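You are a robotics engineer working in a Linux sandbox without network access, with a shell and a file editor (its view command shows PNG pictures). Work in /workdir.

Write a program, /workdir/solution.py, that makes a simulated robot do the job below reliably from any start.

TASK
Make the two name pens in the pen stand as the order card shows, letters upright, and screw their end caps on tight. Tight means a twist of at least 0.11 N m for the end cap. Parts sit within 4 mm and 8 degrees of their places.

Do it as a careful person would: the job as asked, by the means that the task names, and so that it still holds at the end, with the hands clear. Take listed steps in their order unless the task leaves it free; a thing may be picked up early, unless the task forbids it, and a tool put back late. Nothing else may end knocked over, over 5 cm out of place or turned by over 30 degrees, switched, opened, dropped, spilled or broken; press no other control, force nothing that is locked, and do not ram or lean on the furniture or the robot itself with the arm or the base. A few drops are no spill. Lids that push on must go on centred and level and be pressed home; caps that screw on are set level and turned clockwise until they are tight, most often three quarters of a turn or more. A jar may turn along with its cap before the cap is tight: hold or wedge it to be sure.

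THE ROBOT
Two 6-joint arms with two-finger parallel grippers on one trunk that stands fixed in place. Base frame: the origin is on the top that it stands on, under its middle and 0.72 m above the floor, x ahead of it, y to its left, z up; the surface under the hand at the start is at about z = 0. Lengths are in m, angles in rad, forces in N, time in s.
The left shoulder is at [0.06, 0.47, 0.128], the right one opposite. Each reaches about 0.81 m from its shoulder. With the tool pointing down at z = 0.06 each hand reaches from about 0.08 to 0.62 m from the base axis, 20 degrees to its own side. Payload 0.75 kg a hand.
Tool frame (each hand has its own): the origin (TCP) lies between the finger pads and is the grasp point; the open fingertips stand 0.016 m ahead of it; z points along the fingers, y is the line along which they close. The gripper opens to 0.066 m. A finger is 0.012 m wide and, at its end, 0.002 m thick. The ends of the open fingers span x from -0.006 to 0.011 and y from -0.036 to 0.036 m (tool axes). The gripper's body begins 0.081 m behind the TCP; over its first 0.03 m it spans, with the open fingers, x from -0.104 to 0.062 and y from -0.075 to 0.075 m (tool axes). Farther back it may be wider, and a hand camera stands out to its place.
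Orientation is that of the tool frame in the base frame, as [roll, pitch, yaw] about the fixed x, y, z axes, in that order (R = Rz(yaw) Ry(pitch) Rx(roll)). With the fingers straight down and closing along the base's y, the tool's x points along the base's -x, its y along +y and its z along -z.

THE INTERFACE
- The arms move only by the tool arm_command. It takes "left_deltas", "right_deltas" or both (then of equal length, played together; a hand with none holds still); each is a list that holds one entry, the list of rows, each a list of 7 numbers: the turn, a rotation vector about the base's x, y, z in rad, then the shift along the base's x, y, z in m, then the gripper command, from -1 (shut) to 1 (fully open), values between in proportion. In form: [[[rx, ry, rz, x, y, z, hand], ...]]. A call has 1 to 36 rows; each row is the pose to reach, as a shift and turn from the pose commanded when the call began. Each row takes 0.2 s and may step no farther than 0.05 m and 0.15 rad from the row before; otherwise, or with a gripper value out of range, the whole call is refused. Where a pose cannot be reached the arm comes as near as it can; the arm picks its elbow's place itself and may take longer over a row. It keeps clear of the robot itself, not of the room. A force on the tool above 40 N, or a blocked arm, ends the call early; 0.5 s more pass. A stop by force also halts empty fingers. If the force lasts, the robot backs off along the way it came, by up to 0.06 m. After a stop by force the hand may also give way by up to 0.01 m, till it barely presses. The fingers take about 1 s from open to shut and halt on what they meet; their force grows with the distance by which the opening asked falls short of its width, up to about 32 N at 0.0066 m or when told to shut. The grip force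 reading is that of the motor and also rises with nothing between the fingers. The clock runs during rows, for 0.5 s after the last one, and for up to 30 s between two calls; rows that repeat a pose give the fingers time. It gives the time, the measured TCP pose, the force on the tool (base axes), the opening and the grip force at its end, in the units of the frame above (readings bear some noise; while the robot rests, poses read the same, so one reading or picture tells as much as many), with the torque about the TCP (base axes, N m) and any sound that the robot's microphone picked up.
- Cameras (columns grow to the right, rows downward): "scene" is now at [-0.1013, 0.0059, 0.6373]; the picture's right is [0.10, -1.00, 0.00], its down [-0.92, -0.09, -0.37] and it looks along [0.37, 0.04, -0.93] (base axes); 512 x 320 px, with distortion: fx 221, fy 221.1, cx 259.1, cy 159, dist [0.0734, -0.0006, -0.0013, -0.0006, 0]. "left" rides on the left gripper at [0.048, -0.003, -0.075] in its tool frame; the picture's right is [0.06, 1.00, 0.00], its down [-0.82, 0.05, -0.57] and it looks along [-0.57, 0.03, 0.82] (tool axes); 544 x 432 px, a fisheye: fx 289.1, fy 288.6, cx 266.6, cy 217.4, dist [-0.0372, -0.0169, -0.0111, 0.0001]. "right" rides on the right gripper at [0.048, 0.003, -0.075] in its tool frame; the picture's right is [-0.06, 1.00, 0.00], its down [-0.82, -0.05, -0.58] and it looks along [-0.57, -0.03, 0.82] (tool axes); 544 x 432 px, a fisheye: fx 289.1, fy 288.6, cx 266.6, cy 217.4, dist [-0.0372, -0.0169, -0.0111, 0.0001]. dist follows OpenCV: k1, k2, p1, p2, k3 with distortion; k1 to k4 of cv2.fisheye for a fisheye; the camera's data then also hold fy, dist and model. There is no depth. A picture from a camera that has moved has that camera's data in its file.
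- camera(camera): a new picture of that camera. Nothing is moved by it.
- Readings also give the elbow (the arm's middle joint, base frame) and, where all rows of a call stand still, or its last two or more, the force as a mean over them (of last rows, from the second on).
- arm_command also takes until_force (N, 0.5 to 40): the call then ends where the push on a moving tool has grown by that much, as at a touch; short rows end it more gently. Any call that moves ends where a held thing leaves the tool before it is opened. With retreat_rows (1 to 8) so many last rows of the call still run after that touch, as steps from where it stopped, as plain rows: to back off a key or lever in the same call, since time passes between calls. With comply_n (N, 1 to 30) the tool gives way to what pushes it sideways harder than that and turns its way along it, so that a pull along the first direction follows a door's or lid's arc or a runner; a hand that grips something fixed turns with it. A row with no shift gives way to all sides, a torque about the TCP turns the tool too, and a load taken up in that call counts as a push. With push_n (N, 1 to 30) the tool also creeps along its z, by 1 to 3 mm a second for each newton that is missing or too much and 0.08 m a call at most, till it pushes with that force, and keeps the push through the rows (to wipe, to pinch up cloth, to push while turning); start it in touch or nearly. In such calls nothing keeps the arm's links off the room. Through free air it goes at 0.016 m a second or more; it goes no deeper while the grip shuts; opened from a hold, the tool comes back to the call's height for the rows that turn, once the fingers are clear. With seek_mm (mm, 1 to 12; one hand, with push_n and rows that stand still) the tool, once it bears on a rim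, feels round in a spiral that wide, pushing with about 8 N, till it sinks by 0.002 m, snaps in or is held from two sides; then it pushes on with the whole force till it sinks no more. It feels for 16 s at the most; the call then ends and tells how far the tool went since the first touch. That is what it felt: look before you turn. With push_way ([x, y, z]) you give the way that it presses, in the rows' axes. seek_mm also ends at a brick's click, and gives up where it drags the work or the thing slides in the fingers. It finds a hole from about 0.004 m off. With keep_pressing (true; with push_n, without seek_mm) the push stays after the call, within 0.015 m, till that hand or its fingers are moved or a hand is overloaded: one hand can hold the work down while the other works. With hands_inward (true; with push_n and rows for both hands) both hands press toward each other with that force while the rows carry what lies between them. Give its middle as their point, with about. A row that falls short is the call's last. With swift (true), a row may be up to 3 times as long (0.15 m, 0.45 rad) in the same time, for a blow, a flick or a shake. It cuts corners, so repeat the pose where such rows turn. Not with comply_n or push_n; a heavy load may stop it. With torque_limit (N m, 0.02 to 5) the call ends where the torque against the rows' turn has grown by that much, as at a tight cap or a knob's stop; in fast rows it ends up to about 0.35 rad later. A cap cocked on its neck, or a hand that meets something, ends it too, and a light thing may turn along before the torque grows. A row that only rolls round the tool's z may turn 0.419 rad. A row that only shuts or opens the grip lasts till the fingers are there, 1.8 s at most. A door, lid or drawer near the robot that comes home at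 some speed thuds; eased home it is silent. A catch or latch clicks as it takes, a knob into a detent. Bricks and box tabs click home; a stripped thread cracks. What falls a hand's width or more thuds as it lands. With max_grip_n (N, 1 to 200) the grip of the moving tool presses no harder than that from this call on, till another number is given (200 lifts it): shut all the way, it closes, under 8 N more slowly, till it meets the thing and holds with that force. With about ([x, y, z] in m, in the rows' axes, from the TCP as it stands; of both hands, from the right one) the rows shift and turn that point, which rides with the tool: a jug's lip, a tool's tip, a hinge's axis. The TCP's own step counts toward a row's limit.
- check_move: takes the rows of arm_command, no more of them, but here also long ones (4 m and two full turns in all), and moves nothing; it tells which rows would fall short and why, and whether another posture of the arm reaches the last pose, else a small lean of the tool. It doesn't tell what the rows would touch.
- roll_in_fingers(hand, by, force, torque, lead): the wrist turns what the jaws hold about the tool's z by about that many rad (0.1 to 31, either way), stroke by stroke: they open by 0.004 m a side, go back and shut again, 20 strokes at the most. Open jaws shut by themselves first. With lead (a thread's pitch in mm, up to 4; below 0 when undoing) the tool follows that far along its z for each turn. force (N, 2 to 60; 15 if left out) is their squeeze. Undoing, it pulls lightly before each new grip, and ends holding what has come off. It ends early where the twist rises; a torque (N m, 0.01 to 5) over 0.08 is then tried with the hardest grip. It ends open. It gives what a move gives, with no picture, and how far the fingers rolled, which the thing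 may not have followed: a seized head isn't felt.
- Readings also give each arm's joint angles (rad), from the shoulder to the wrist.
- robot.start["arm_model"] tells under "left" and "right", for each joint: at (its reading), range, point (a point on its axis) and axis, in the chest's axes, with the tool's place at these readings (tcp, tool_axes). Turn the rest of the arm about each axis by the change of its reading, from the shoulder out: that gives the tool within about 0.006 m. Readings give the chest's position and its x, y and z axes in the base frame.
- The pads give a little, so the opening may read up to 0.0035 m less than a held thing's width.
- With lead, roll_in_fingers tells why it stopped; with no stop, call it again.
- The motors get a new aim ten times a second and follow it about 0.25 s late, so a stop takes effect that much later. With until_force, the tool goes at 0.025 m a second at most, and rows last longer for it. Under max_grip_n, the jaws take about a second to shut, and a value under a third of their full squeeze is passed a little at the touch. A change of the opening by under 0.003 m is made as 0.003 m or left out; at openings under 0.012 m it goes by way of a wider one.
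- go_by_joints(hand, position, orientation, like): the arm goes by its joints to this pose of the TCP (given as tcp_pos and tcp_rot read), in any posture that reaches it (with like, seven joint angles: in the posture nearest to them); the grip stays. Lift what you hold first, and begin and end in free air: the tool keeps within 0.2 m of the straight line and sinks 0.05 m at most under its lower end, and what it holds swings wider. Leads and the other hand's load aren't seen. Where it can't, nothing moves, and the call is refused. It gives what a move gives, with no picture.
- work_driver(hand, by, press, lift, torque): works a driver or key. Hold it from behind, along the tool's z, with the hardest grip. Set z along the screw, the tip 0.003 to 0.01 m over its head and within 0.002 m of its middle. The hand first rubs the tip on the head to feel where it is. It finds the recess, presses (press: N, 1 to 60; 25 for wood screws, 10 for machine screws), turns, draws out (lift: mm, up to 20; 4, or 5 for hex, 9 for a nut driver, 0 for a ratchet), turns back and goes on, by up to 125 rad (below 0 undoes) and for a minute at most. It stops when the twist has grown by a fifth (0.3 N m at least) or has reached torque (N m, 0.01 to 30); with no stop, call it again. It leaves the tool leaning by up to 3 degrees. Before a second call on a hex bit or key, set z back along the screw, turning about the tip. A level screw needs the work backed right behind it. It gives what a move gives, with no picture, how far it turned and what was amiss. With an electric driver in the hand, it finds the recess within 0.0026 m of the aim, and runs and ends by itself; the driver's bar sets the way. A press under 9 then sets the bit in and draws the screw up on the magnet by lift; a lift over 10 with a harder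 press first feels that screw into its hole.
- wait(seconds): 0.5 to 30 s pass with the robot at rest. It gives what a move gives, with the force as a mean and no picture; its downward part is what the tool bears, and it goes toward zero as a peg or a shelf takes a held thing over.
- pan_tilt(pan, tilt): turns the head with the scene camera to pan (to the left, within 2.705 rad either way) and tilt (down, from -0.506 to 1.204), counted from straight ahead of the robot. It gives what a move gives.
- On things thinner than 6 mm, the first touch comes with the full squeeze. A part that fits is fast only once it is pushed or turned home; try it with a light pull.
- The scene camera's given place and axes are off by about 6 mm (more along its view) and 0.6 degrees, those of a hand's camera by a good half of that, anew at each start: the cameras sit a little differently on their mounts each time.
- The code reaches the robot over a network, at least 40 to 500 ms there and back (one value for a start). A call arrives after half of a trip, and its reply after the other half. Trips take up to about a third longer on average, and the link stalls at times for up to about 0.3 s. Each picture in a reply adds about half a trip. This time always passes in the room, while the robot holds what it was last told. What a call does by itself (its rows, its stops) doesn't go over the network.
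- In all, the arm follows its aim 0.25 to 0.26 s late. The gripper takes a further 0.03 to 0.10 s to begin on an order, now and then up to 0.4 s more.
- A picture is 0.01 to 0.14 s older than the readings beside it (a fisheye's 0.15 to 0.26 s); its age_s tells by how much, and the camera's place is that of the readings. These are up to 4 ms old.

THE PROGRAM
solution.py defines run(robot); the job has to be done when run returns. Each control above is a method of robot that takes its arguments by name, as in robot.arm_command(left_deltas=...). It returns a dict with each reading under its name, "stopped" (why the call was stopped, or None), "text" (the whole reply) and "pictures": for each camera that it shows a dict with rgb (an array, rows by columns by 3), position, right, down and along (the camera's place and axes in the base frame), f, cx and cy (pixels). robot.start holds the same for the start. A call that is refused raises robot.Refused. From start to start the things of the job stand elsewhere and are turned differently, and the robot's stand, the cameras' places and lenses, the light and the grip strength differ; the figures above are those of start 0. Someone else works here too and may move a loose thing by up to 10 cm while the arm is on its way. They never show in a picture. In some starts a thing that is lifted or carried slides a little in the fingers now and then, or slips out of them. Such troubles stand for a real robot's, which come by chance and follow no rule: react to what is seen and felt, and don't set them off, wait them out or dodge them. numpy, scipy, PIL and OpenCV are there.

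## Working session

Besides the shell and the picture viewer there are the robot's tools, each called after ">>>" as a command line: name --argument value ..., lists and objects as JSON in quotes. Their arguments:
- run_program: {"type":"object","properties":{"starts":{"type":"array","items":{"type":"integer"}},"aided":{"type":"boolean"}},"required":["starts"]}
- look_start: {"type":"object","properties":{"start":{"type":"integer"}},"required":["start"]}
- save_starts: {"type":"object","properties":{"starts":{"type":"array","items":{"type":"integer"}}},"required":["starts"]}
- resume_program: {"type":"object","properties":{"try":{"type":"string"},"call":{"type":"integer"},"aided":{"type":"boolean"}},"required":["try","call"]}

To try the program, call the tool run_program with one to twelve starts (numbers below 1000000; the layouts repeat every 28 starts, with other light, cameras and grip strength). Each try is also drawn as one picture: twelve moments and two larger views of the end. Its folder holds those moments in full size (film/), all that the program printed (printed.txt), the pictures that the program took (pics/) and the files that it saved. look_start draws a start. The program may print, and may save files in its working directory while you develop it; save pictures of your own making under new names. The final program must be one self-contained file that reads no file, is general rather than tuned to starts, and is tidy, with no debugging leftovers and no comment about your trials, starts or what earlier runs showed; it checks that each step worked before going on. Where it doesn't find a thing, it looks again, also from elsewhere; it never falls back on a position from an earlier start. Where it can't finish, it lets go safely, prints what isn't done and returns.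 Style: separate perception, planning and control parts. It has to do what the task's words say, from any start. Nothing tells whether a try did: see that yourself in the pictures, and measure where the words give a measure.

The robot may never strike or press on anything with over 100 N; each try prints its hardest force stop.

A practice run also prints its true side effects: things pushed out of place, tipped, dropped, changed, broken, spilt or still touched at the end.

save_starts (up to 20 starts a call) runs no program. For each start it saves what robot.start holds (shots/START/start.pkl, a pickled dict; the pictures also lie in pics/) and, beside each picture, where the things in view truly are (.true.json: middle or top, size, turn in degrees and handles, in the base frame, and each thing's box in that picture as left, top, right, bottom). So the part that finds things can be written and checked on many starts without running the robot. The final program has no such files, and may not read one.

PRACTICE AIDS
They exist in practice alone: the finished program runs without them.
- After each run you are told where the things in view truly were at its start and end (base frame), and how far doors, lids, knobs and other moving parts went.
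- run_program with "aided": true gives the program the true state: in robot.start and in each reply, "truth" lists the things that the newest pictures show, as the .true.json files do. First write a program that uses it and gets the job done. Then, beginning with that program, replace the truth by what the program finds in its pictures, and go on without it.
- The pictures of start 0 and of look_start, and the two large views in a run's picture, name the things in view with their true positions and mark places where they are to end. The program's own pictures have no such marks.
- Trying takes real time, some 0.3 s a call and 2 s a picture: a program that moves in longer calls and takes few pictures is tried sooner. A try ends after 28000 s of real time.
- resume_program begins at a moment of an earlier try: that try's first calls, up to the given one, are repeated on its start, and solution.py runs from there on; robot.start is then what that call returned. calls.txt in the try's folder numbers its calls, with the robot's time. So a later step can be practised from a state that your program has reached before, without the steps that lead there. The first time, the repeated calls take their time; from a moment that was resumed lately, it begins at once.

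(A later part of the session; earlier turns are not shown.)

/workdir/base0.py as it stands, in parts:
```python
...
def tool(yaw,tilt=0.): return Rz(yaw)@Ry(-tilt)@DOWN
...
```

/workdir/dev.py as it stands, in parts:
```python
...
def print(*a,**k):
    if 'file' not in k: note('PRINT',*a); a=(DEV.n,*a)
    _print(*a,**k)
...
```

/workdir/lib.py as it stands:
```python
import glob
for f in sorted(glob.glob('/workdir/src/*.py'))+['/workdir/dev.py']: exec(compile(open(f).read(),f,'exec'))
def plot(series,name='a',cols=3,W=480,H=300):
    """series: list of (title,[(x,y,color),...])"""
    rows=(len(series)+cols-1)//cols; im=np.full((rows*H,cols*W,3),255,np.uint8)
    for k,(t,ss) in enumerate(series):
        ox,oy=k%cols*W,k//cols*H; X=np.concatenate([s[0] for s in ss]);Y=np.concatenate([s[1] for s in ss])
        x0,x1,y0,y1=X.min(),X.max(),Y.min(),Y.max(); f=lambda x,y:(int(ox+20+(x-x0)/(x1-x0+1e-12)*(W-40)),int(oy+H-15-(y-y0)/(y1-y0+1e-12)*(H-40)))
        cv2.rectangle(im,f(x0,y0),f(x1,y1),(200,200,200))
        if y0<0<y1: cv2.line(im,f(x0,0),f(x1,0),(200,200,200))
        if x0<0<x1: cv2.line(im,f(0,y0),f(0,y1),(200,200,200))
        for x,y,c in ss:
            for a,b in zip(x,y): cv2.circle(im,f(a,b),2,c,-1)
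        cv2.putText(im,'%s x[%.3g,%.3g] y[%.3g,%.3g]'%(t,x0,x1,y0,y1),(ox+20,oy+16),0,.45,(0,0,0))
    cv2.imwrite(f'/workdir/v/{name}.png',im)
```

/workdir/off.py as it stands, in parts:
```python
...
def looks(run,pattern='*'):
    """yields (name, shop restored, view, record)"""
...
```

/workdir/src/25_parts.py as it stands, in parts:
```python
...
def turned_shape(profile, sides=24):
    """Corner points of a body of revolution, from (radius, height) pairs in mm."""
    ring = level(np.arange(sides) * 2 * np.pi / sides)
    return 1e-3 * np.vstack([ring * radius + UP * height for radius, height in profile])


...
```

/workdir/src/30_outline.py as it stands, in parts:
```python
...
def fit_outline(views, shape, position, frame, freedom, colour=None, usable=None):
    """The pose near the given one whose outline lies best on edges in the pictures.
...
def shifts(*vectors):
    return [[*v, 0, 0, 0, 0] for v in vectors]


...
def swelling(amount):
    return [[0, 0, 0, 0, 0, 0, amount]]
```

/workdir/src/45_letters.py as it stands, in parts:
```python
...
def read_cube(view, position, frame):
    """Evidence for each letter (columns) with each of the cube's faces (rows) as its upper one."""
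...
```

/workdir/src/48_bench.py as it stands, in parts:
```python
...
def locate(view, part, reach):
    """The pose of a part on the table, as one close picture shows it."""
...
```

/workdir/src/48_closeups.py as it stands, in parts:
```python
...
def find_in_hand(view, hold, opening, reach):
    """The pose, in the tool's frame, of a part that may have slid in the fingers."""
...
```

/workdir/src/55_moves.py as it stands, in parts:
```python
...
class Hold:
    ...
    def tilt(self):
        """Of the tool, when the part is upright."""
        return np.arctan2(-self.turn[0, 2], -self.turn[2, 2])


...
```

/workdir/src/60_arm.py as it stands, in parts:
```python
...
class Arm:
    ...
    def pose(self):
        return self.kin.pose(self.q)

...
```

View /workdir/v/a.png

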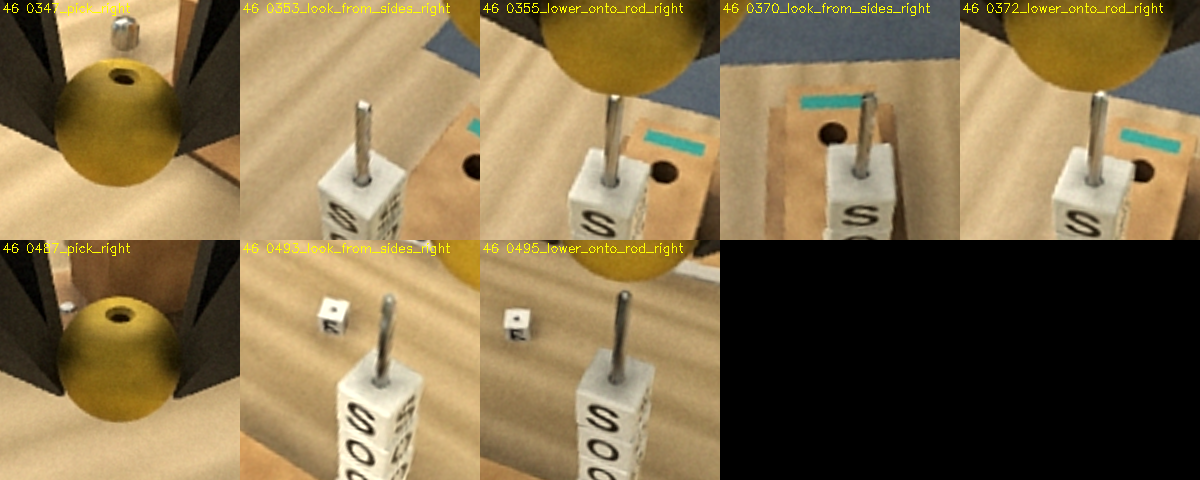

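```bash
cd /workdir && cat > t_hole.py <<'E'
from off import *
import re
ims=[]
BORE=turned_shape([(2.1,0)])
for d in sorted(glob.glob('runs/05[06]*')):
    steps=[]; 
    for l in open(d+'/log.txt'):
        p=l.split()
        if p[1]=='=====': steps.append(dict(kind=p[4],tips=0,holds=[]))
        if steps and p[1]=='hold' and steps[-1]['tips']==0: steps[-1]['holds'].append(int(p[0]))
        if p[1]=='tip': steps[-1]['tips']+=1
        if p[1]=='grip' and steps: steps[-1]['w']=p[2]
    for s in steps:
        if s['kind']!='yellow' or not s['tips']: continue
        for name,w,v,r in looks(d[5:],'%04d*'%s['holds'][-1]):
            a=v.arm; h=a.hold; tcp,tool=a.pose(); f=find_in_hand(v,h,a.opening,.003); c=tcp+tool@f.position; F=tool@h.turn; top=c+F[:,2]*.011
            side=tool[:,1]; fw=np.cross(side,F[:,2])
            g=fit_outline([v],BORE,top,F,shifts(side*.003,fw*.003)+swelling(.0004),None)
            print(d[-2:],name[:4],s['w'],'tips',s['tips'],'tilt %.1f'%h.tilt(),'centre',(f.position-h.point)*1e3,'top %.2f'%g.score,np.array([(g.position-top)@side,(g.position-top)@fw])*1e3,'%.1f'%(g.swelling*1e3))
E
python3 t_hole.py | sort -k6,6n | cut -c3-
```

```text
33 0385 0.0224 tips 1 tilt 0.4 centre [ 0.  -0.3  0. ] top 0.77 [ 0.2 -1. ] -0.3
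33 0541 0.0224 tips 1 tilt 0.4 centre [ 0.2 -0.   0.1] top 0.76 [-0.2 -0.9] -0.3
34 0145 0.0240 tips 1 tilt 0.4 centre [ 0.2 -0.1  0.1] top 0.84 [ 0.1 -1.3] -0.3
34 0343 0.0240 tips 1 tilt 0.4 centre [ 0.4 -0.1  0.2] top 0.71 [0.7 0.2] 0.5
36 0592 0.0226 tips 1 tilt 0.4 centre [ 0.4 -0.2  0.2] top 0.78 [ 0.5 -0.9] -0.2
36 0756 0.0240 tips 1 tilt 0.4 centre [ 0.2 -0.   0.1] top 0.81 [ 0.  -1.1] -0.2
37 0531 0.0241 tips 1 tilt 0.4 centre [ 0.2 -0.2  0.1] top 0.77 [ 0.  -1.1] -0.2
37 0702 0.0228 tips 1 tilt 0.5 centre [-1.  -0.1 -0.5] top 0.82 [ 0.2 -1.2] -0.3
38 0137 0.0225 tips 1 tilt 0.4 centre [ 0.1 -0.1  0.1] top 0.77 [ 0.1 -1. ] -0.2
38 0322 0.0225 tips 1 tilt 0.4 centre [0.  0.1 0. ] top 0.79 [-0.  -1.1] -0.2
39 0536 0.0239 tips 1 tilt 0.4 centre [-0.3 -0.1 -0.2] top 0.75 [ 0.2 -1. ] -0.2
39 0697 0.0224 tips 1 tilt 0.5 centre [ 0.3 -0.2  0.2] top 0.82 [ 0.4 -1.2] -0.3
40 0558 0.0241 tips 1 tilt 0.4 centre [ 0.4 -0.1  0.2] top 0.81 [ 0.1 -1.1] -0.3
40 0730 0.0241 tips 1 tilt 0.4 centre [ 0.3 -0.1  0.2] top 0.80 [-0. -1.] -0.3
41 0554 0.0240 tips 1 tilt 0.4 centre [ 0.3 -0.2  0.2] top 0.82 [-0.1 -0.8] -0.2
41 0713 0.0238 tips 1 tilt 0.5 centre [-0.3 -0.2 -0.2] top 0.83 [ 0.1 -1.2] -0.3
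42 0529 0.0237 tips 1 tilt 0.4 centre [ 0.3 -0.1  0.2] top 0.79 [ 0.  -0.9] -0.3
42 0695 0.0238 tips 1 tilt 0.4 centre [ 0.2 -0.1  0.1] top 0.75 [0.1 0.5] 0.4
43 0610 0.0227 tips 1 tilt 0.4 centre [-0.1  0.1 -0.1] top 0.74 [0.3 0.2] 0.3
43 0782 0.0239 tips 1 tilt 0.4 centre [0.1 0.1 0.1] top 0.81 [ 0.  -1.1] -0.3
44 0522 0.0240 tips 1 tilt 0.4 centre [ 0.1 -0.1  0.1] top 0.74 [ 0.3 -1.1] -0.3
44 0696 0.0240 tips 1 tilt 0.4 centre [ 0.1 -0.1  0.1] top 0.76 [ 0.1 -1.1] -0.3
45 0543 0.0240 tips 1 tilt 0.4 centre [ 0.  -0.1  0. ] top 0.82 [-0.  -0.8] -0.2
45 0721 0.0223 tips 1 tilt 0.4 centre [ 0.1 -0.3  0.1] top 0.80 [ 0.3 -0.7] -0.2
46 0493 0.0239 tips 1 tilt 0.4 centre [0.  0.1 0. ] top 0.75 [-0.3 -1. ] -0.2
47 0517 0.0221 tips 1 tilt 0.4 centre [0.5 0.  0.3] top 0.79 [-0.5 -0.8] -0.2
47 0682 0.0240 tips 1 tilt 0.4 centre [-0.2 -0.1 -0.1] top 0.80 [ 0.1 -1. ] -0.2
48 0143 0.0225 tips 1 tilt 0.4 centre [ 0.4 -0.3  0.2] top 0.80 [ 0.1 -1.1] -0.3
48 0336 0.0237 tips 1 tilt 0.4 centre [-0.1 -0.1 -0.1] top 0.79 [ 0.2 -1.1] -0.3
49 0705 0.0241 tips 1 tilt 0.4 centre [ 0.1 -0.   0. ] top 0.82 [ 0.2 -1. ] -0.2
50 0564 0.0224 tips 1 tilt 0.4 centre [ 0.2 -0.1  0.1] top 0.80 [ 0.1 -1.1] -0.3
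50 0722 0.0224 tips 1 tilt 0.4 centre [ 0.  -0.1  0. ] top 0.77 [-0.8 -0.7] -0.3
51 0544 0.0224 tips 1 tilt 0.4 centre [ 0.2 -0.1  0.1] top 0.78 [ 0.  -1.1] -0.2
51 0706 0.0224 tips 1 tilt 0.4 centre [ 0.2 -0.1  0.1] top 0.79 [ 0.1 -1. ] -0.2
52 0571 0.0238 tips 1 tilt 0.4 centre [ 0.2 -0.   0.1] top 0.78 [ 0. -1.] -0.3
54 0138 0.0223 tips 1 tilt 0.5 centre [0.2 0.1 0.1] top 0.63 [-0.8  0.7] 0.3
54 0369 0.0226 tips 1 tilt 0.7 centre [-0.3 -0.3 -0.2] top 0.63 [1.  4.2] 0.1
81 0213 0.0232 tips 1 tilt 0.4 centre [0.1 0.  0. ] top 0.73 [0.4 0.6] 0.4
81 0388 0.0230 tips 1 tilt 0.2 centre [0.3 0.  0.2] top 0.77 [-0.  -0.8] -0.2
49 0524 0.0239 tips 2 tilt 0.4 centre [0.3 0.  0.1] top 0.82 [ 0.  -1.3] -0.3
46 0142 0.0221 tips 4 tilt 0.4 centre [0.5 0.3 0.3] top 0.79 [-1.  -0.5] -0.3
52 0730 0.0222 tips 4 tilt 0.6 centre [-0.   0.1 -0. ] top 0.71 [0.4 0.7] 0.4
46 0353 0.0221 tips 8 tilt 0.4 centre [0.5 0.3 0.3] top 0.78 [-0.9  0.7] 0.4
```

```bash
cd /workdir && cat > t_up.py <<'E'
from off import *
R=[]
for d in sorted(glob.glob('runs/056*'))[:7]+['runs/050_start34']:
    ns=[int(l.split()[0]) for l in open(d+'/log.txt') if ' inspect letter' in l]
    for k,n in enumerate(ns):
      for name,w,v,r in looks(d[5:],'%04d*'%n):
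        tcp=v.arm.pose()[0]; p=min([p for p in w.bench.parts if p.kind is CUBE],key=lambda p:np.linalg.norm((p.position-tcp)[:2]))
        f=locate(v,p,.006); e=read_cube(v,f.position,f.frame); m=e.max(1)
        R.append((m[2],m[5],m[[0,1,3,4]].max(),LETTERS[e[2].argmax()],d[-2:],n))
pickle.dump(R,open('up.pkl','wb'))
for L in LETTERS:
    x=np.array([r[:3] for r in R if r[3]==L and r[0]>1]); print(L,len(x),'up',np.percentile(x[:,0],[0,50]),'down-up',np.percentile(x[:,1]-x[:,0],[0,50,100]),'side-up',np.percentile(x[:,2]-x[:,0],[0,50,100]))
E
python3 t_up.py
```

```text
0 P 24 up [1.9 3.7] down-up [-0.9 -0.7  0. ] side-up [-3.8 -3.2 -1.8]
0 E 63 up [2.5 3.9] down-up [-1.1 -0.8 -0.5] side-up [-4.1 -3.4 -2.1]
0 B 48 up [2.7 3.8] down-up [-0.5 -0.3 -0.1] side-up [-4.1 -3.5 -2.4]
0 L 24 up [3.6 4.4] down-up [-1.8 -1.5 -0.6] side-up [-4.7 -4.1 -3.2]
0 S 24 up [2.6 3.2] down-up [-0.2 -0.1 -0. ] side-up [-3.6 -3.  -2.4]
0 O 48 up [3.  4.2] down-up [-0.  0.  0.] side-up [-3.6 -3.1 -1.8]
0 T 27 up [2.6 4. ] down-up [-1.8 -1.5 -0.2] side-up [-4.6 -3.8 -2.4]
```

```bash
cd /workdir && ls && wc -l src/* && cat mk.sh ed.py rep.sh
```

```text
E2.pkl
T2.pkl
__pycache__
base0.py
cal0.py
dev.py
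ed.py
errors.pkl
exp
exp0.py
exp1.py
faces.pkl
geo0.py
lib.py
log.txt
mk.sh
mont.py
off.py
old
pics
rep.sh
runs
self.pkl
shots
solution.py
src
start0
t.py
t_33.py
t_cal.py
t_cap.py
t_cap2.py
t_card.py
t_col.py
t_fin.py
t_fix.py
t_hole.py
t_job.py
t_lag.py
t_let.py
t_let2.py
t_map.py
t_mod.py
t_near.py
t_near2.py
t_near3.py
t_plan.py
t_probe.py
t_room.py
t_self.py
t_spots.py
t_stack.py
t_tip.py
t_tone.py
t_top.py
t_top2.py
t_up.py
t_v.py
up.pkl
v
x_probe.py
x_tw.py
   169 src/10_geometry.py
   105 src/20_camera.py
   124 src/25_parts.py
   100 src/30_outline.py
    48 src/35_room.py
    93 src/45_letters.py
   195 src/48_bench.py
    96 src/48_closeups.py
   110 src/49_calibration.py
   221 src/50_space.py
   256 src/55_moves.py
   215 src/60_arm.py
   102 src/70_workshop.py
   379 src/75_skills.py
   117 src/80_job.py
  2330 total
#!/bin/bash
# usage: mk.sh ['python line']  -> solution.py (development build)
(cat src/*.py dev.py; echo "$1") > solution.py; python3 -m py_compile solution.py; python3 -m pyflakes solution.py 2>/dev/null | grep -i undefined
def sub(p,old,new):
    p='/workdir/src/'+p if not p.startswith(('/','src','dev','t_')) else p
    s=open(p).read(); assert s.count(old)==1,(p,s.count(old),old); open(p,'w').write(s.replace(old,new))
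def between(p,a,b,new):
    p='/workdir/src/'+p if not p.startswith(('/','src','dev','t_')) else p
    s=open(p).read(); assert s.count(a)==1,(p,s.count(a),a); i=s.index(a); j=s.index(b,i) if b else len(s); open(p,'w').write(s[:i]+new+s[j:])
#!/bin/bash
# summary of runs: step durations in calls, troubles, retries
for d in runs/$1*; do echo "== $d"; awk '
$2=="=====" {n=0}
$2=="tip"||$2=="no"{ if(++n>1) r=r" "$1}
$2=="barrel"{b++}
$2=="aside"{a++}
$2=="STOP" && !/torque grew/ {print "  " substr($0,1,160)}
$2=="SOUND" {print "  " substr($0,1,160)}
$2=="first"{f++}
END{print "  retried dips:" r " barrel looks " b " aside " a " cap starts " f}' $d/log.txt; done
```

```bash
cd /workdir && cat src/10_geometry* src/20_camera* src/25_parts* src/30_outline*
```

```text
import copy
import itertools
from contextlib import suppress
from dataclasses import dataclass, field
from functools import cached_property

import cv2
import numpy as np
from scipy import ndimage
from scipy.optimize import least_squares, linear_sum_assignment
from scipy.sparse.csgraph import dijkstra
from scipy.spatial.distance import cdist
from scipy.spatial.transform import Rotation

# ============================================================================
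# Geometry
# ============================================================================

X, Y, UP = np.eye(3)
SIDES = ("left", "right")


def unit(v):
    v = np.asarray(v, float)
    return v / np.linalg.norm(v, axis=-1, keepdims=True)


def wrap(angle, period=2 * np.pi):
    return (angle + period / 2) % period - period / 2


def heading(v):
    return np.arctan2(v[..., 1], v[..., 0])


def level(yaw):
    """The horizontal unit vector with this heading."""
    return np.stack([np.cos(yaw), np.sin(yaw), np.zeros_like(yaw)], -1)


def rotation(vector):
    return Rotation.from_rotvec(np.array(vector, float)).as_matrix()


def rotation_vector(matrix):
    return Rotation.from_matrix(matrix).as_rotvec()


def axis_turn(axis, angle):
    """Rotation matrices about a coordinate axis, for any array of angles."""
    angle = np.asarray(angle, float)
    i, j = (axis + 1) % 3, (axis + 2) % 3
    m = np.zeros(angle.shape + (3, 3))
    m[..., axis, axis] = 1
    m[..., i, i] = m[..., j, j] = np.cos(angle)
    m[..., j, i] = np.sin(angle)
    m[..., i, j] = -np.sin(angle)
    return m


def tool_frame(yaw, tilt=0.0, twist=0.0):
    """Fingers down, then leant by tilt toward the heading yaw; the camera trails."""
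    return axis_turn(2, yaw) @ axis_turn(1, np.pi - np.asarray(tilt)) @ axis_turn(2, twist)


def apply(matrices, vectors):
    return np.einsum("...ij,...j->...i", matrices, vectors)


def transpose(matrices):
    return np.swapaxes(matrices, -1, -2)


class Kinematics:
    """Closed-form model of one arm, with the errors that calibration finds in it.

    Joints: waist, shoulder, elbow, forearm roll, wrist pitch, wrist twist. The
    wrist pitch is kept positive, so that no path crosses the wrist's singularity.
    """

    JOINTS = [0, 1, 3, 4, 5, 6]
    ERROR_SPREAD = np.repeat([0.003, 0.005, 0.015, 0.05, 0.008, 0.003, 0.0015], 3)

    def __init__(self, model, chest):
        at, limits, point, axis = (np.array(model[key])[self.JOINTS] for key in ("at", "range", "point", "axis"))
        upper, fore, hand = point[2] - point[1], point[4] - point[2], np.array(model["tcp"]) - point[4]
        self.signs = np.sign([axis[0, 2], 1, 1, axis[3] @ fore, 1, axis[5] @ hand])
        self.shoulder = point[1] + chest
        self.lengths = np.linalg.norm([upper, fore, hand], axis=1)
        self.crook = np.arctan2(upper @ level(at[0] * self.signs[0]), upper[2]) - at[1]
        self.low, self.high = limits[:, 0] + 0.1, limits[:, 1] - 0.1
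        self.low[[2, 4]] = 0.45, 0.3
        self.set_errors(0 * self.ERROR_SPREAD)

    def set_errors(self, errors):
        """Camera shift and turn, six joint offsets, base turn and shift, three link lengths."""
        self.errors = errors
        self.offsets, self.base_turn, self.true_shoulder = errors[6:12], rotation(errors[12:15]), self.shoulder + errors[15:18]
        self.true_lengths = self.lengths + errors[18:]

    def forward(self, q, lengths):
        """Elbow, wrist, TCP and tool frame, from the shoulder."""
        waist = axis_turn(2, q[..., 0])
        elbow = lengths[0] * (waist @ axis_turn(1, q[..., 1] + self.crook))[..., 2]
        forearm = waist @ axis_turn(1, q[..., 1] + q[..., 2])
        wrist = elbow + lengths[1] * forearm[..., 2]
        frame = forearm @ axis_turn(2, q[..., 3]) @ axis_turn(1, q[..., 4]) @ axis_turn(2, q[..., 5])
        return elbow, wrist, wrist + lengths[2] * frame[..., 2], frame

    def inverse(self, tcp, frame, lengths):
        """Joints for a pose given from the shoulder; NaN where it is out of reach."""
        upper, fore, hand = lengths
        wrist = tcp - hand * frame[..., 2]
        out, up = np.hypot(wrist[..., 0], wrist[..., 1]), wrist[..., 2]
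        with np.errstate(invalid="ignore"):
            bend = np.arccos((out ** 2 + up ** 2 - upper ** 2 - fore ** 2) / (2 * upper * fore))
        lean = np.arctan2(out, up) - np.arctan2(fore * np.sin(bend), upper + fore * np.cos(bend))
        waist = heading(wrist)
        m = transpose(axis_turn(2, waist) @ axis_turn(1, lean + bend)) @ frame
        return np.stack(np.broadcast_arrays(
            waist, lean - self.crook, bend + self.crook, np.arctan2(m[..., 1, 2], m[..., 0, 2]),
            np.arccos(np.clip(m[..., 2, 2], -1, 1)), np.arctan2(m[..., 2, 1], -m[..., 2, 0])), -1)

    def read_pose(self, q):
        """The tool's pose as the robot itself reckons it."""
        _, _, tcp, frame = self.forward(q, self.lengths)
        return self.shoulder + tcp, frame

    def read_joints(self, position, frame):
        return self.inverse(position - self.shoulder, frame, self.lengths)

    def links(self, q):
        """True elbow, wrist, TCP and tool frame."""
        *points, frame = self.forward(q + self.offsets, self.true_lengths)
        return *(point @ self.base_turn.T + self.true_shoulder for point in points), self.base_turn @ frame

    def pose(self, q):
        return self.links(q)[2:]

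    def joints(self, position, frame):
        """Joint readings at which the tool truly has this pose."""
        tcp = (position - self.true_shoulder) @ self.base_turn
        return self.inverse(tcp, self.base_turn.T @ frame, self.true_lengths) - self.offsets

    def room(self, q):
        """Angle left to the nearest joint limit; negative if there is none."""
        return np.nan_to_num(np.minimum(q - self.low, self.high - q), nan=-1.0).min(-1)

    def sag(self, q):
        """How far the soft joints give under the arm's own weight."""
        elbow, wrist, tcp, _ = self.forward(q, self.lengths)
        out, sag = level(q[..., 0]), np.zeros(np.shape(q))
        on_elbow = ((1.3 * (wrist - elbow) + 0.35 * (tcp - wrist)) * out).sum(-1)
        sag[..., 1] = 0.003 + 0.015 * (on_elbow + 2.2 * (elbow * out).sum(-1))
        sag[..., 2] = 0.022 * on_elbow
        slope, roll, pitch = q[..., 1] + q[..., 2], q[..., 3], q[..., 4]
        sag[..., 3] = -0.008 * np.sin(slope) * np.sin(roll) * np.sin(pitch)
        sag[..., 4] = 0.008 * (np.cos(slope) * np.sin(pitch) + np.sin(slope) * np.cos(roll) * np.cos(pitch))
        return sag

    def jacobian(self, q, point):
        """Motion of a point that rides with the tool, per joint."""
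        position, frame = self.pose(q + 1e-5 * np.vstack([np.zeros(6), np.eye(6)]))
        moved = position + frame @ point
        return (moved[1:] - moved[0]).T / 1e-5

    def raised(self, q, height):
        """The posture in which a turn of the shoulder alone has lifted the tool by this much."""
        return q + np.eye(6)[1] * height / self.jacobian(q, np.zeros(3))[2, 1]


# ============================================================================
# Perception
# ============================================================================

WOOD = np.array([190.0, 160.0, 110.0])


class View:
    """A picture with its lens and its place in the room; gain makes the table's colour WOOD."""

    def __init__(self, data, gain=1.0, arm=None, q=None):
        self.rgb = (np.asarray(data["rgb"])[..., :3] * gain).astype(np.float32)
        self.focal = np.array([data["f"], data.get("fy", data["f"])])
        self.middle = np.array([data["cx"], data["cy"]])
        self.dist = np.array(data.get("dist", np.zeros(5)), float)
        self.fisheye = data.get("model") == "fisheye"
        self.position, self.frame = given_place(data)
        self.arm, self.q = arm, q
        self.update()

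    def update(self):
        """Take over the newest calibration of the arm that carries the camera."""
        if self.arm is not None:
            self.position, self.frame = self.arm.camera_pose(self.q)

    def pixels(self, local):
        """Pixels of points given in the camera's axes."""
        x, y, z, k = local[..., 0], local[..., 1], local[..., 2], self.dist
        if self.fisheye:
            across = np.maximum(np.hypot(x, y), 1e-12)
            angle = np.arctan2(across, z)
            t = np.minimum(angle, 1.15) ** 2
            scale = angle * (1 + t * (k[0] + t * (k[1] + t * (k[2] + t * k[3])))) / across
            x, y = x * scale, y * scale
        else:
            a, b = x / np.maximum(z, 1e-3), y / np.maximum(z, 1e-3)
            r = np.minimum(a * a + b * b, 4.0)
            scale = 1 + r * (k[0] + r * (k[1] + r * k[4]))
            x = a * scale + 2 * k[2] * a * b + k[3] * (r + 2 * a * a)
            y = b * scale + 2 * k[3] * a * b + k[2] * (r + 2 * b * b)
        return np.stack([x, y], -1) * self.focal + self.middle

    def directions(self, pixels):
        """Inverse of pixels: unit vectors in the camera's axes."""
        aim = (np.asarray(pixels, float) - self.middle) / self.focal
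        flat = aim.copy()
        for _ in range(16):
            if self.fisheye:
                angle = np.linalg.norm(flat, axis=-1, keepdims=True)
                local = np.concatenate([flat * np.sinc(angle / np.pi), np.cos(angle)], -1)
            else:
                local = np.concatenate([flat, np.ones_like(flat[..., :1])], -1)
            flat += 0.7 * (aim - (self.pixels(local) - self.middle) / self.focal)
        return unit(local)

    def project(self, points):
        return self.pixels((np.asarray(points) - self.position) @ self.frame)

    def toward(self, points):
        return unit((np.asarray(points) - self.position) @ self.frame)

    def at_height(self, directions, z):
        """Where lines of sight, given in the camera's axes, come down to this height."""
        rays = directions @ self.frame.T
        return self.position + rays * (z - self.position[2]) / np.minimum(rays[..., 2:], -1e-3)

    def pixel_size(self, point):
        return np.linalg.norm(point - self.position, axis=-1) / self.focal[0]

    def holds(self, pixels, border):
        inside = ((pixels > border) & (pixels < np.array(self.rgb.shape[1::-1]) - border)).all(-1)
        return inside & (np.linalg.norm(pixels - self.middle, axis=-1) < (self.focal[0] - border if self.fisheye else np.inf))

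    def frames(self, points, border=6):
        return self.holds(self.project(points), border)

    def sample(self, points):
        """The colours at a grid of points in the room."""
        pixels = self.project(points).astype(np.float32)
        return cv2.remap(self.rgb, pixels[..., 0], pixels[..., 1], cv2.INTER_CUBIC, borderMode=cv2.BORDER_REPLICATE)

    @cached_property
    def spots(self):
        return find_spots(self)


def given_place(picture):
    axes = np.array([picture["right"], picture["down"], picture["along"]]).T
    return np.array(picture["position"], float), Rotation.from_matrix(axes).as_matrix()


def grid(centre, down, right, rows, columns):
    """Points centre + rows * down + columns * right, laid out as a picture."""
    return centre + np.multiply.outer(rows, down)[:, None] + np.multiply.outer(columns, right)


def white_balance(picture):
    view = View(picture)
    table = grid(np.zeros(3), X, Y, np.linspace(0, 0.5, 40), np.linspace(-0.5, 0.5, 70))
    colours = view.sample(table)[view.frames(table)]
    red, green, blue = colours.T
    wood = colours[(red > 0.97 * green) & (green > 1.08 * blue) & (red > 80)]
    return WOOD / np.median(wood, 0) if len(wood) > 20 else np.ones(3)


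# ---- The parts, and how they look


def tones(rgb):
    """Brightness, greenness and blueness on a log scale; all are zero for bare wood."""
    logs = np.log((np.maximum(rgb, 0) + 10) / (WOOD + 10))
    return logs.mean(-1), logs[..., 1] - logs[..., 0], logs[..., 2] - logs[..., 0]


def colour_range(light=(-9, 9), green=(-9, 9), blue=(-9, 9)):
    """A function that tells, from 0 to 1, whether colours lie within these tones."""
    def likeness(rgb):
        inside = [np.minimum(tone - low, high - tone) for tone, (low, high) in zip(tones(rgb), (light, green, blue))]
        return np.clip(0.5 + np.min(inside, 0) / 0.16, 0, 1)
    return likeness


def turned_shape(profile, sides=24):
    """Corner points of a body of revolution, from (radius, height) pairs in mm."""
    ring = level(np.arange(sides) * 2 * np.pi / sides)
    return 1e-3 * np.vstack([ring * radius + UP * height for radius, height in profile])


def round_bead_shape(radius, height):
    return turned_shape([(np.sqrt(radius ** 2 - z ** 2), z) for z in np.linspace(-height / 2, height / 2, 11)])


@dataclass(frozen=True, eq=False)
class Kind:
    """A sort of part. Its frame lies in the middle of what is gripped, z up along the hole or rod."""
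    name: str
    width: float
    height: float
    shape: np.ndarray
    colour: object
    lengths: tuple    # least and greatest extents of its patch of colour in a picture
    breadths: tuple
    least_score: float    # of a fit that can be believed


WHITE = colour_range(light=(-0.5, 9), green=(0.0, 0.32), blue=(0.23, 0.54))
GREY = colour_range(light=(-0.9, 9), green=(0.0, 0.32), blue=(0.18, 0.54))
DARK = colour_range(light=(-9, -0.75))
BARE_WOOD = colour_range(light=(-0.75, 0.4), green=(-0.14, 0.14), blue=(-0.3, 0.22))
MAT = colour_range(light=(-1.0, -0.15), green=(0.1, 0.4), blue=(0.48, 0.9))
BARREL = turned_shape([(5.9, -32), (5.9, 32)])
CAP_TOP = turned_shape([(5.1, 6.6), (2.8, 7.1)])    # the only clear outline on a cap, which mirrors its surroundings

CUBE = Kind("letter bead", 0.015, 0.015, 0.0075 * np.array(list(itertools.product((-1, 1), repeat=3))),
            WHITE, (0.0135, 0.029), (0.011, 0.024), 0.72)
PINK = Kind("pink bead", 0.018, 0.014, round_bead_shape(9, 14),
            colour_range(light=(-1.2, 9), green=(-0.9, -0.17), blue=(-0.22, 0.3)), (0.013, 0.024), (0.010, 0.022), 0.3)
YELLOW = Kind("yellow bead", 0.026, 0.022, round_bead_shape(13, 22),
              colour_range(light=(-1.3, 9), green=(-0.2, 0.2), blue=(-9, -0.45)), (0.019, 0.033), (0.016, 0.031), 0.3)
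CAP = Kind("end cap", 0.014, 0.014, turned_shape([(6.7, -7), (6.7, 3), (6.1, 5), (4.8, 6.4), (2.8, 7)]),
           GREY, (0.006, 0.0165), (0.004, 0.014), 0.42)
TEAL = Kind("teal pen", 0.011, 0.064, BARREL, colour_range(green=(0.42, 9), blue=(0.45, 9)), (0.042, 0.078), (0.006, 0.02), 0.4)
PURPLE = Kind("purple pen", 0.011, 0.064, BARREL, colour_range(light=(-1.2, 9), green=(-9, -0.03), blue=(0.28, 9)),
              (0.042, 0.078), (0.006, 0.02), 0.4)
PENS = (TEAL, PURPLE)
KINDS = (CUBE, PINK, YELLOW, CAP, TEAL, PURPLE)

# What the order card shows on each pen, from the barrel up; a letter stands for its bead.
ORDER = {TEAL: [*"ELBBEP", PINK], PURPLE: [YELLOW, *"TOOS", YELLOW]}


def resting_height(kind):
    return (kind.width if kind in PENS else kind.height) / 2


@dataclass
class Spot:
    """A patch of a part's colour, in the camera's axes; sizes are angles."""
    kind: Kind
    direction: np.ndarray
    length: float
    breadth: float
    on_table: float    # the share of its surroundings that is bare table


def find_spots(view):
    smooth = cv2.GaussianBlur(view.rgb, (0, 0), 0.6)
    table, spots = np.maximum(BARE_WOOD(smooth), MAT(smooth)), []
    for kind in KINDS:
        mask = (kind.colour(smooth) > 0.5).astype(np.uint8)
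        if kind is CUBE:
            bright = (tones(smooth)[0] > 0.1).astype(np.uint8)
            mask &= cv2.dilate(bright, np.ones((31, 31), np.uint8)) & (bright | cv2.morphologyEx(mask, cv2.MORPH_OPEN, np.ones((3, 3), np.uint8)))
        for contour in cv2.findContours(mask, cv2.RETR_LIST, cv2.CHAIN_APPROX_SIMPLE)[0]:
            if not 0.5 <= -cv2.contourArea(contour, oriented=True) < 20000:
                continue
            corners = (cv2.convexHull(contour) + [[0.5, 0], [0, 0.5], [-0.5, 0], [0, -0.5]]).reshape(-1, 2)
            if not view.holds(corners, 2).all():
                continue
            rays = view.directions(corners)
            ahead = unit(rays.mean(0))
            across = unit(np.cross(Y, ahead))
            axes = np.array([across, np.cross(ahead, across)])
            hull = cv2.convexHull((1000 * rays @ axes.T / (rays @ ahead)[:, None]).astype(np.float32))
            m = cv2.moments(hull)
            spreads, ways = np.linalg.eigh(np.array([[m["mu20"], m["mu11"]], [m["mu11"], m["mu02"]]]) / m["m00"])
            breadth, length = np.sqrt(14 * spreads) / 1000
            middle = np.array([m["m10"], m["m01"]]) / m["m00"] / 1000
            ring = middle + (level(np.arange(24) / 24 * 2 * np.pi)[:, :2] * (0.5 * np.array([breadth, length]) + 0.5 * breadth + 0.008)) @ ways.T
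            around = ndimage.map_coordinates(table, view.pixels(ahead + ring @ axes).T[::-1], order=0, mode="nearest")
            spots.append(Spot(kind, unit(ahead + middle @ axes), length, breadth, around.mean()))
    return spots


def sightings(view, slack=0.0):
    """(spot, place on the table) for the spots that have the size of their kind there."""
    found = []
    for spot in view.spots:
        kind = spot.kind
        place = view.at_height(spot.direction, 0.0135 if kind in (CUBE, CAP) else resting_height(kind))
        place[2] = resting_height(kind)
        distance = np.linalg.norm(place - view.position)
        loose = 1 + slack + 50 * view.pixel_size(place)
        if distance < 1.0 and spot.on_table > (0.7 if kind is CAP else 0.4) and all(low / loose < size * distance < high * loose for size, (low, high)
                                  in ((spot.length, kind.lengths), (spot.breadth, kind.breadths))):
            found.append((spot, place))
    return found


# ---- Fitting the outline of a known convex shape to one or more pictures


def outline(view, corners, count=90):
    """Points on the outline of a convex body as this view sees it, with outward normals."""
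    rays = corners - view.position
    ahead = unit(rays.mean(0))
    across = unit(np.cross(ahead, view.frame[:, 1]))
    flat = rays @ np.array([across, np.cross(ahead, across)]).T / (rays @ ahead)[:, None]
    ring = cv2.convexHull(flat.astype(np.float32), returnPoints=False)[:, 0]
    ring = np.append(ring, ring[0])
    gone = np.concatenate([[0], np.cumsum(np.linalg.norm(np.diff(flat[ring], axis=0), axis=1))])
    marks = (np.arange(count) + 0.5) * gone[-1] / count
    points = np.column_stack([np.interp(marks, gone, axis) for axis in corners[ring].T])
    edges = np.diff(corners[ring], axis=0)[np.searchsorted(gone, marks) - 1]
    normals = unit(np.cross(edges, points - view.position))
    return points, normals * np.sign(((points - corners.mean(0)) * normals).sum(1))[:, None]


def edge_strength(view, points, normals, offsets, colour):
    """How much each place along each normal looks like the edge of a thing of this colour."""
    strip = view.sample(points[:, None] + offsets[:, None] * normals[:, None])
    pixel = view.pixel_size(points.mean(0)) / (offsets[1] - offsets[0])
    slope = pixel * np.linalg.norm(ndimage.gaussian_filter1d(np.sqrt(strip.clip(0) + 8), 0.7 * pixel, 1, order=1), axis=2)
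    strength = slope / (slope + 0.7)
    if colour is not None:
        inside = ndimage.shift(colour(strip), (0, 1.6 * pixel), order=1, mode="nearest")
        strength *= 0.15 + 0.85 * inside
    return strength


@dataclass
class Fit:
    position: np.ndarray
    frame: np.ndarray
    score: float
    swelling: float = 0.0


def fit_outline(views, shape, position, frame, freedom, colour=None, usable=None):
    """The pose near the given one whose outline lies best on edges in the pictures.

    Each row of freedom is a change (shift, turn, swelling) that the pose may be off by, either way.
    usable(view, points, normals) tells which outline points can be trusted.
    """
    freedom = np.array(freedom, float)
    spread = np.random.default_rng(0).uniform(-1, 1, (1200, len(freedom)))
    spread[0] = 0
    total, score = np.zeros(len(freedom)), 0.0
    for scales, count in (((1.0, 0.4, 0.15), 1200), ((0.12, 0.06, 0.03, 0.015), 300)):
        strengths, levers = [], []
        reach = scales[0] * 1.6 * np.linalg.norm(freedom[:, :3], axis=1).max() + 0.003
        step = max(min(view.pixel_size(position) for view in views) / 3, reach / 150)
        offsets = np.arange(-int(reach / step), int(reach / step) + 1) * step
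        for view in views:
            points, normals = outline(view, position + shape @ frame.T)
            keep = view.frames(points) & (True if usable is None else usable(view, points, normals))
            if keep.sum() >= 6:
                points, normals = points[keep], normals[keep]
                strengths.append(edge_strength(view, points, normals, offsets, colour))
                levers.append(np.column_stack([normals, np.cross(points - position, normals), np.ones(len(points))]) @ freedom.T / step)
        if not strengths:
            return Fit(position, frame, 0.0)
        strengths, levers, best = np.vstack(strengths), np.vstack(levers), np.zeros(len(freedom))
        for scale in scales:
            blur = 0.5 * scale * np.sqrt((levers ** 2).sum(1).mean()) / count ** (1 / max(len(freedom), 2))
            soft = ndimage.gaussian_filter1d(strengths, max(blur, 0.3), 1)
            trials = best + scale * spread[:count]
            where = np.clip(len(offsets) // 2 + total @ freedom[:, 6] / step + trials @ levers.T, 0, len(offsets) - 1.001)
            low, share, rows = where.astype(int), where % 1, np.arange(len(soft))
            scores = (soft[rows, low] * (1 - share) + soft[rows, low + 1] * share).mean(1)
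            pick = np.argmax(scores - 0.015 * ((total + trials) ** 2).sum(1))
            best, score = trials[pick], scores[pick]
        total, motion = total + best, best @ freedom
        position, frame = position + motion[:3], rotation(motion[3:6]) @ frame
    return Fit(position, frame, score, total @ freedom[:, 6])


def search_outline(views, shape, position, reach, rise=0.0, colour=None, usable=None):
    """Fit a small upright thing that may be off by about its own size, from a grid of guesses."""
    def fit(guess, sideways):
        return fit_outline(views, shape, guess, np.eye(3), shifts(X * sideways, Y * sideways, UP * rise), colour, usable)

    steps = np.array([-0.65, 0, 0.65]) * reach
    fits = [fit(guess, 0.45 * reach) for guess in grid(position, X, Y, steps, steps).reshape(-1, 3)]
    return fit(max(fits, key=lambda fit: fit.score - 0.02 * np.linalg.norm(fit.position - position) / reach).position, 0.001)


def shifts(*vectors):
    return [[*v, 0, 0, 0, 0] for v in vectors]


def turns(*vectors):
    return [[0, 0, 0, *v, 0] for v in vectors]


def swelling(amount):
    return [[0, 0, 0, 0, 0, 0, amount]]
```

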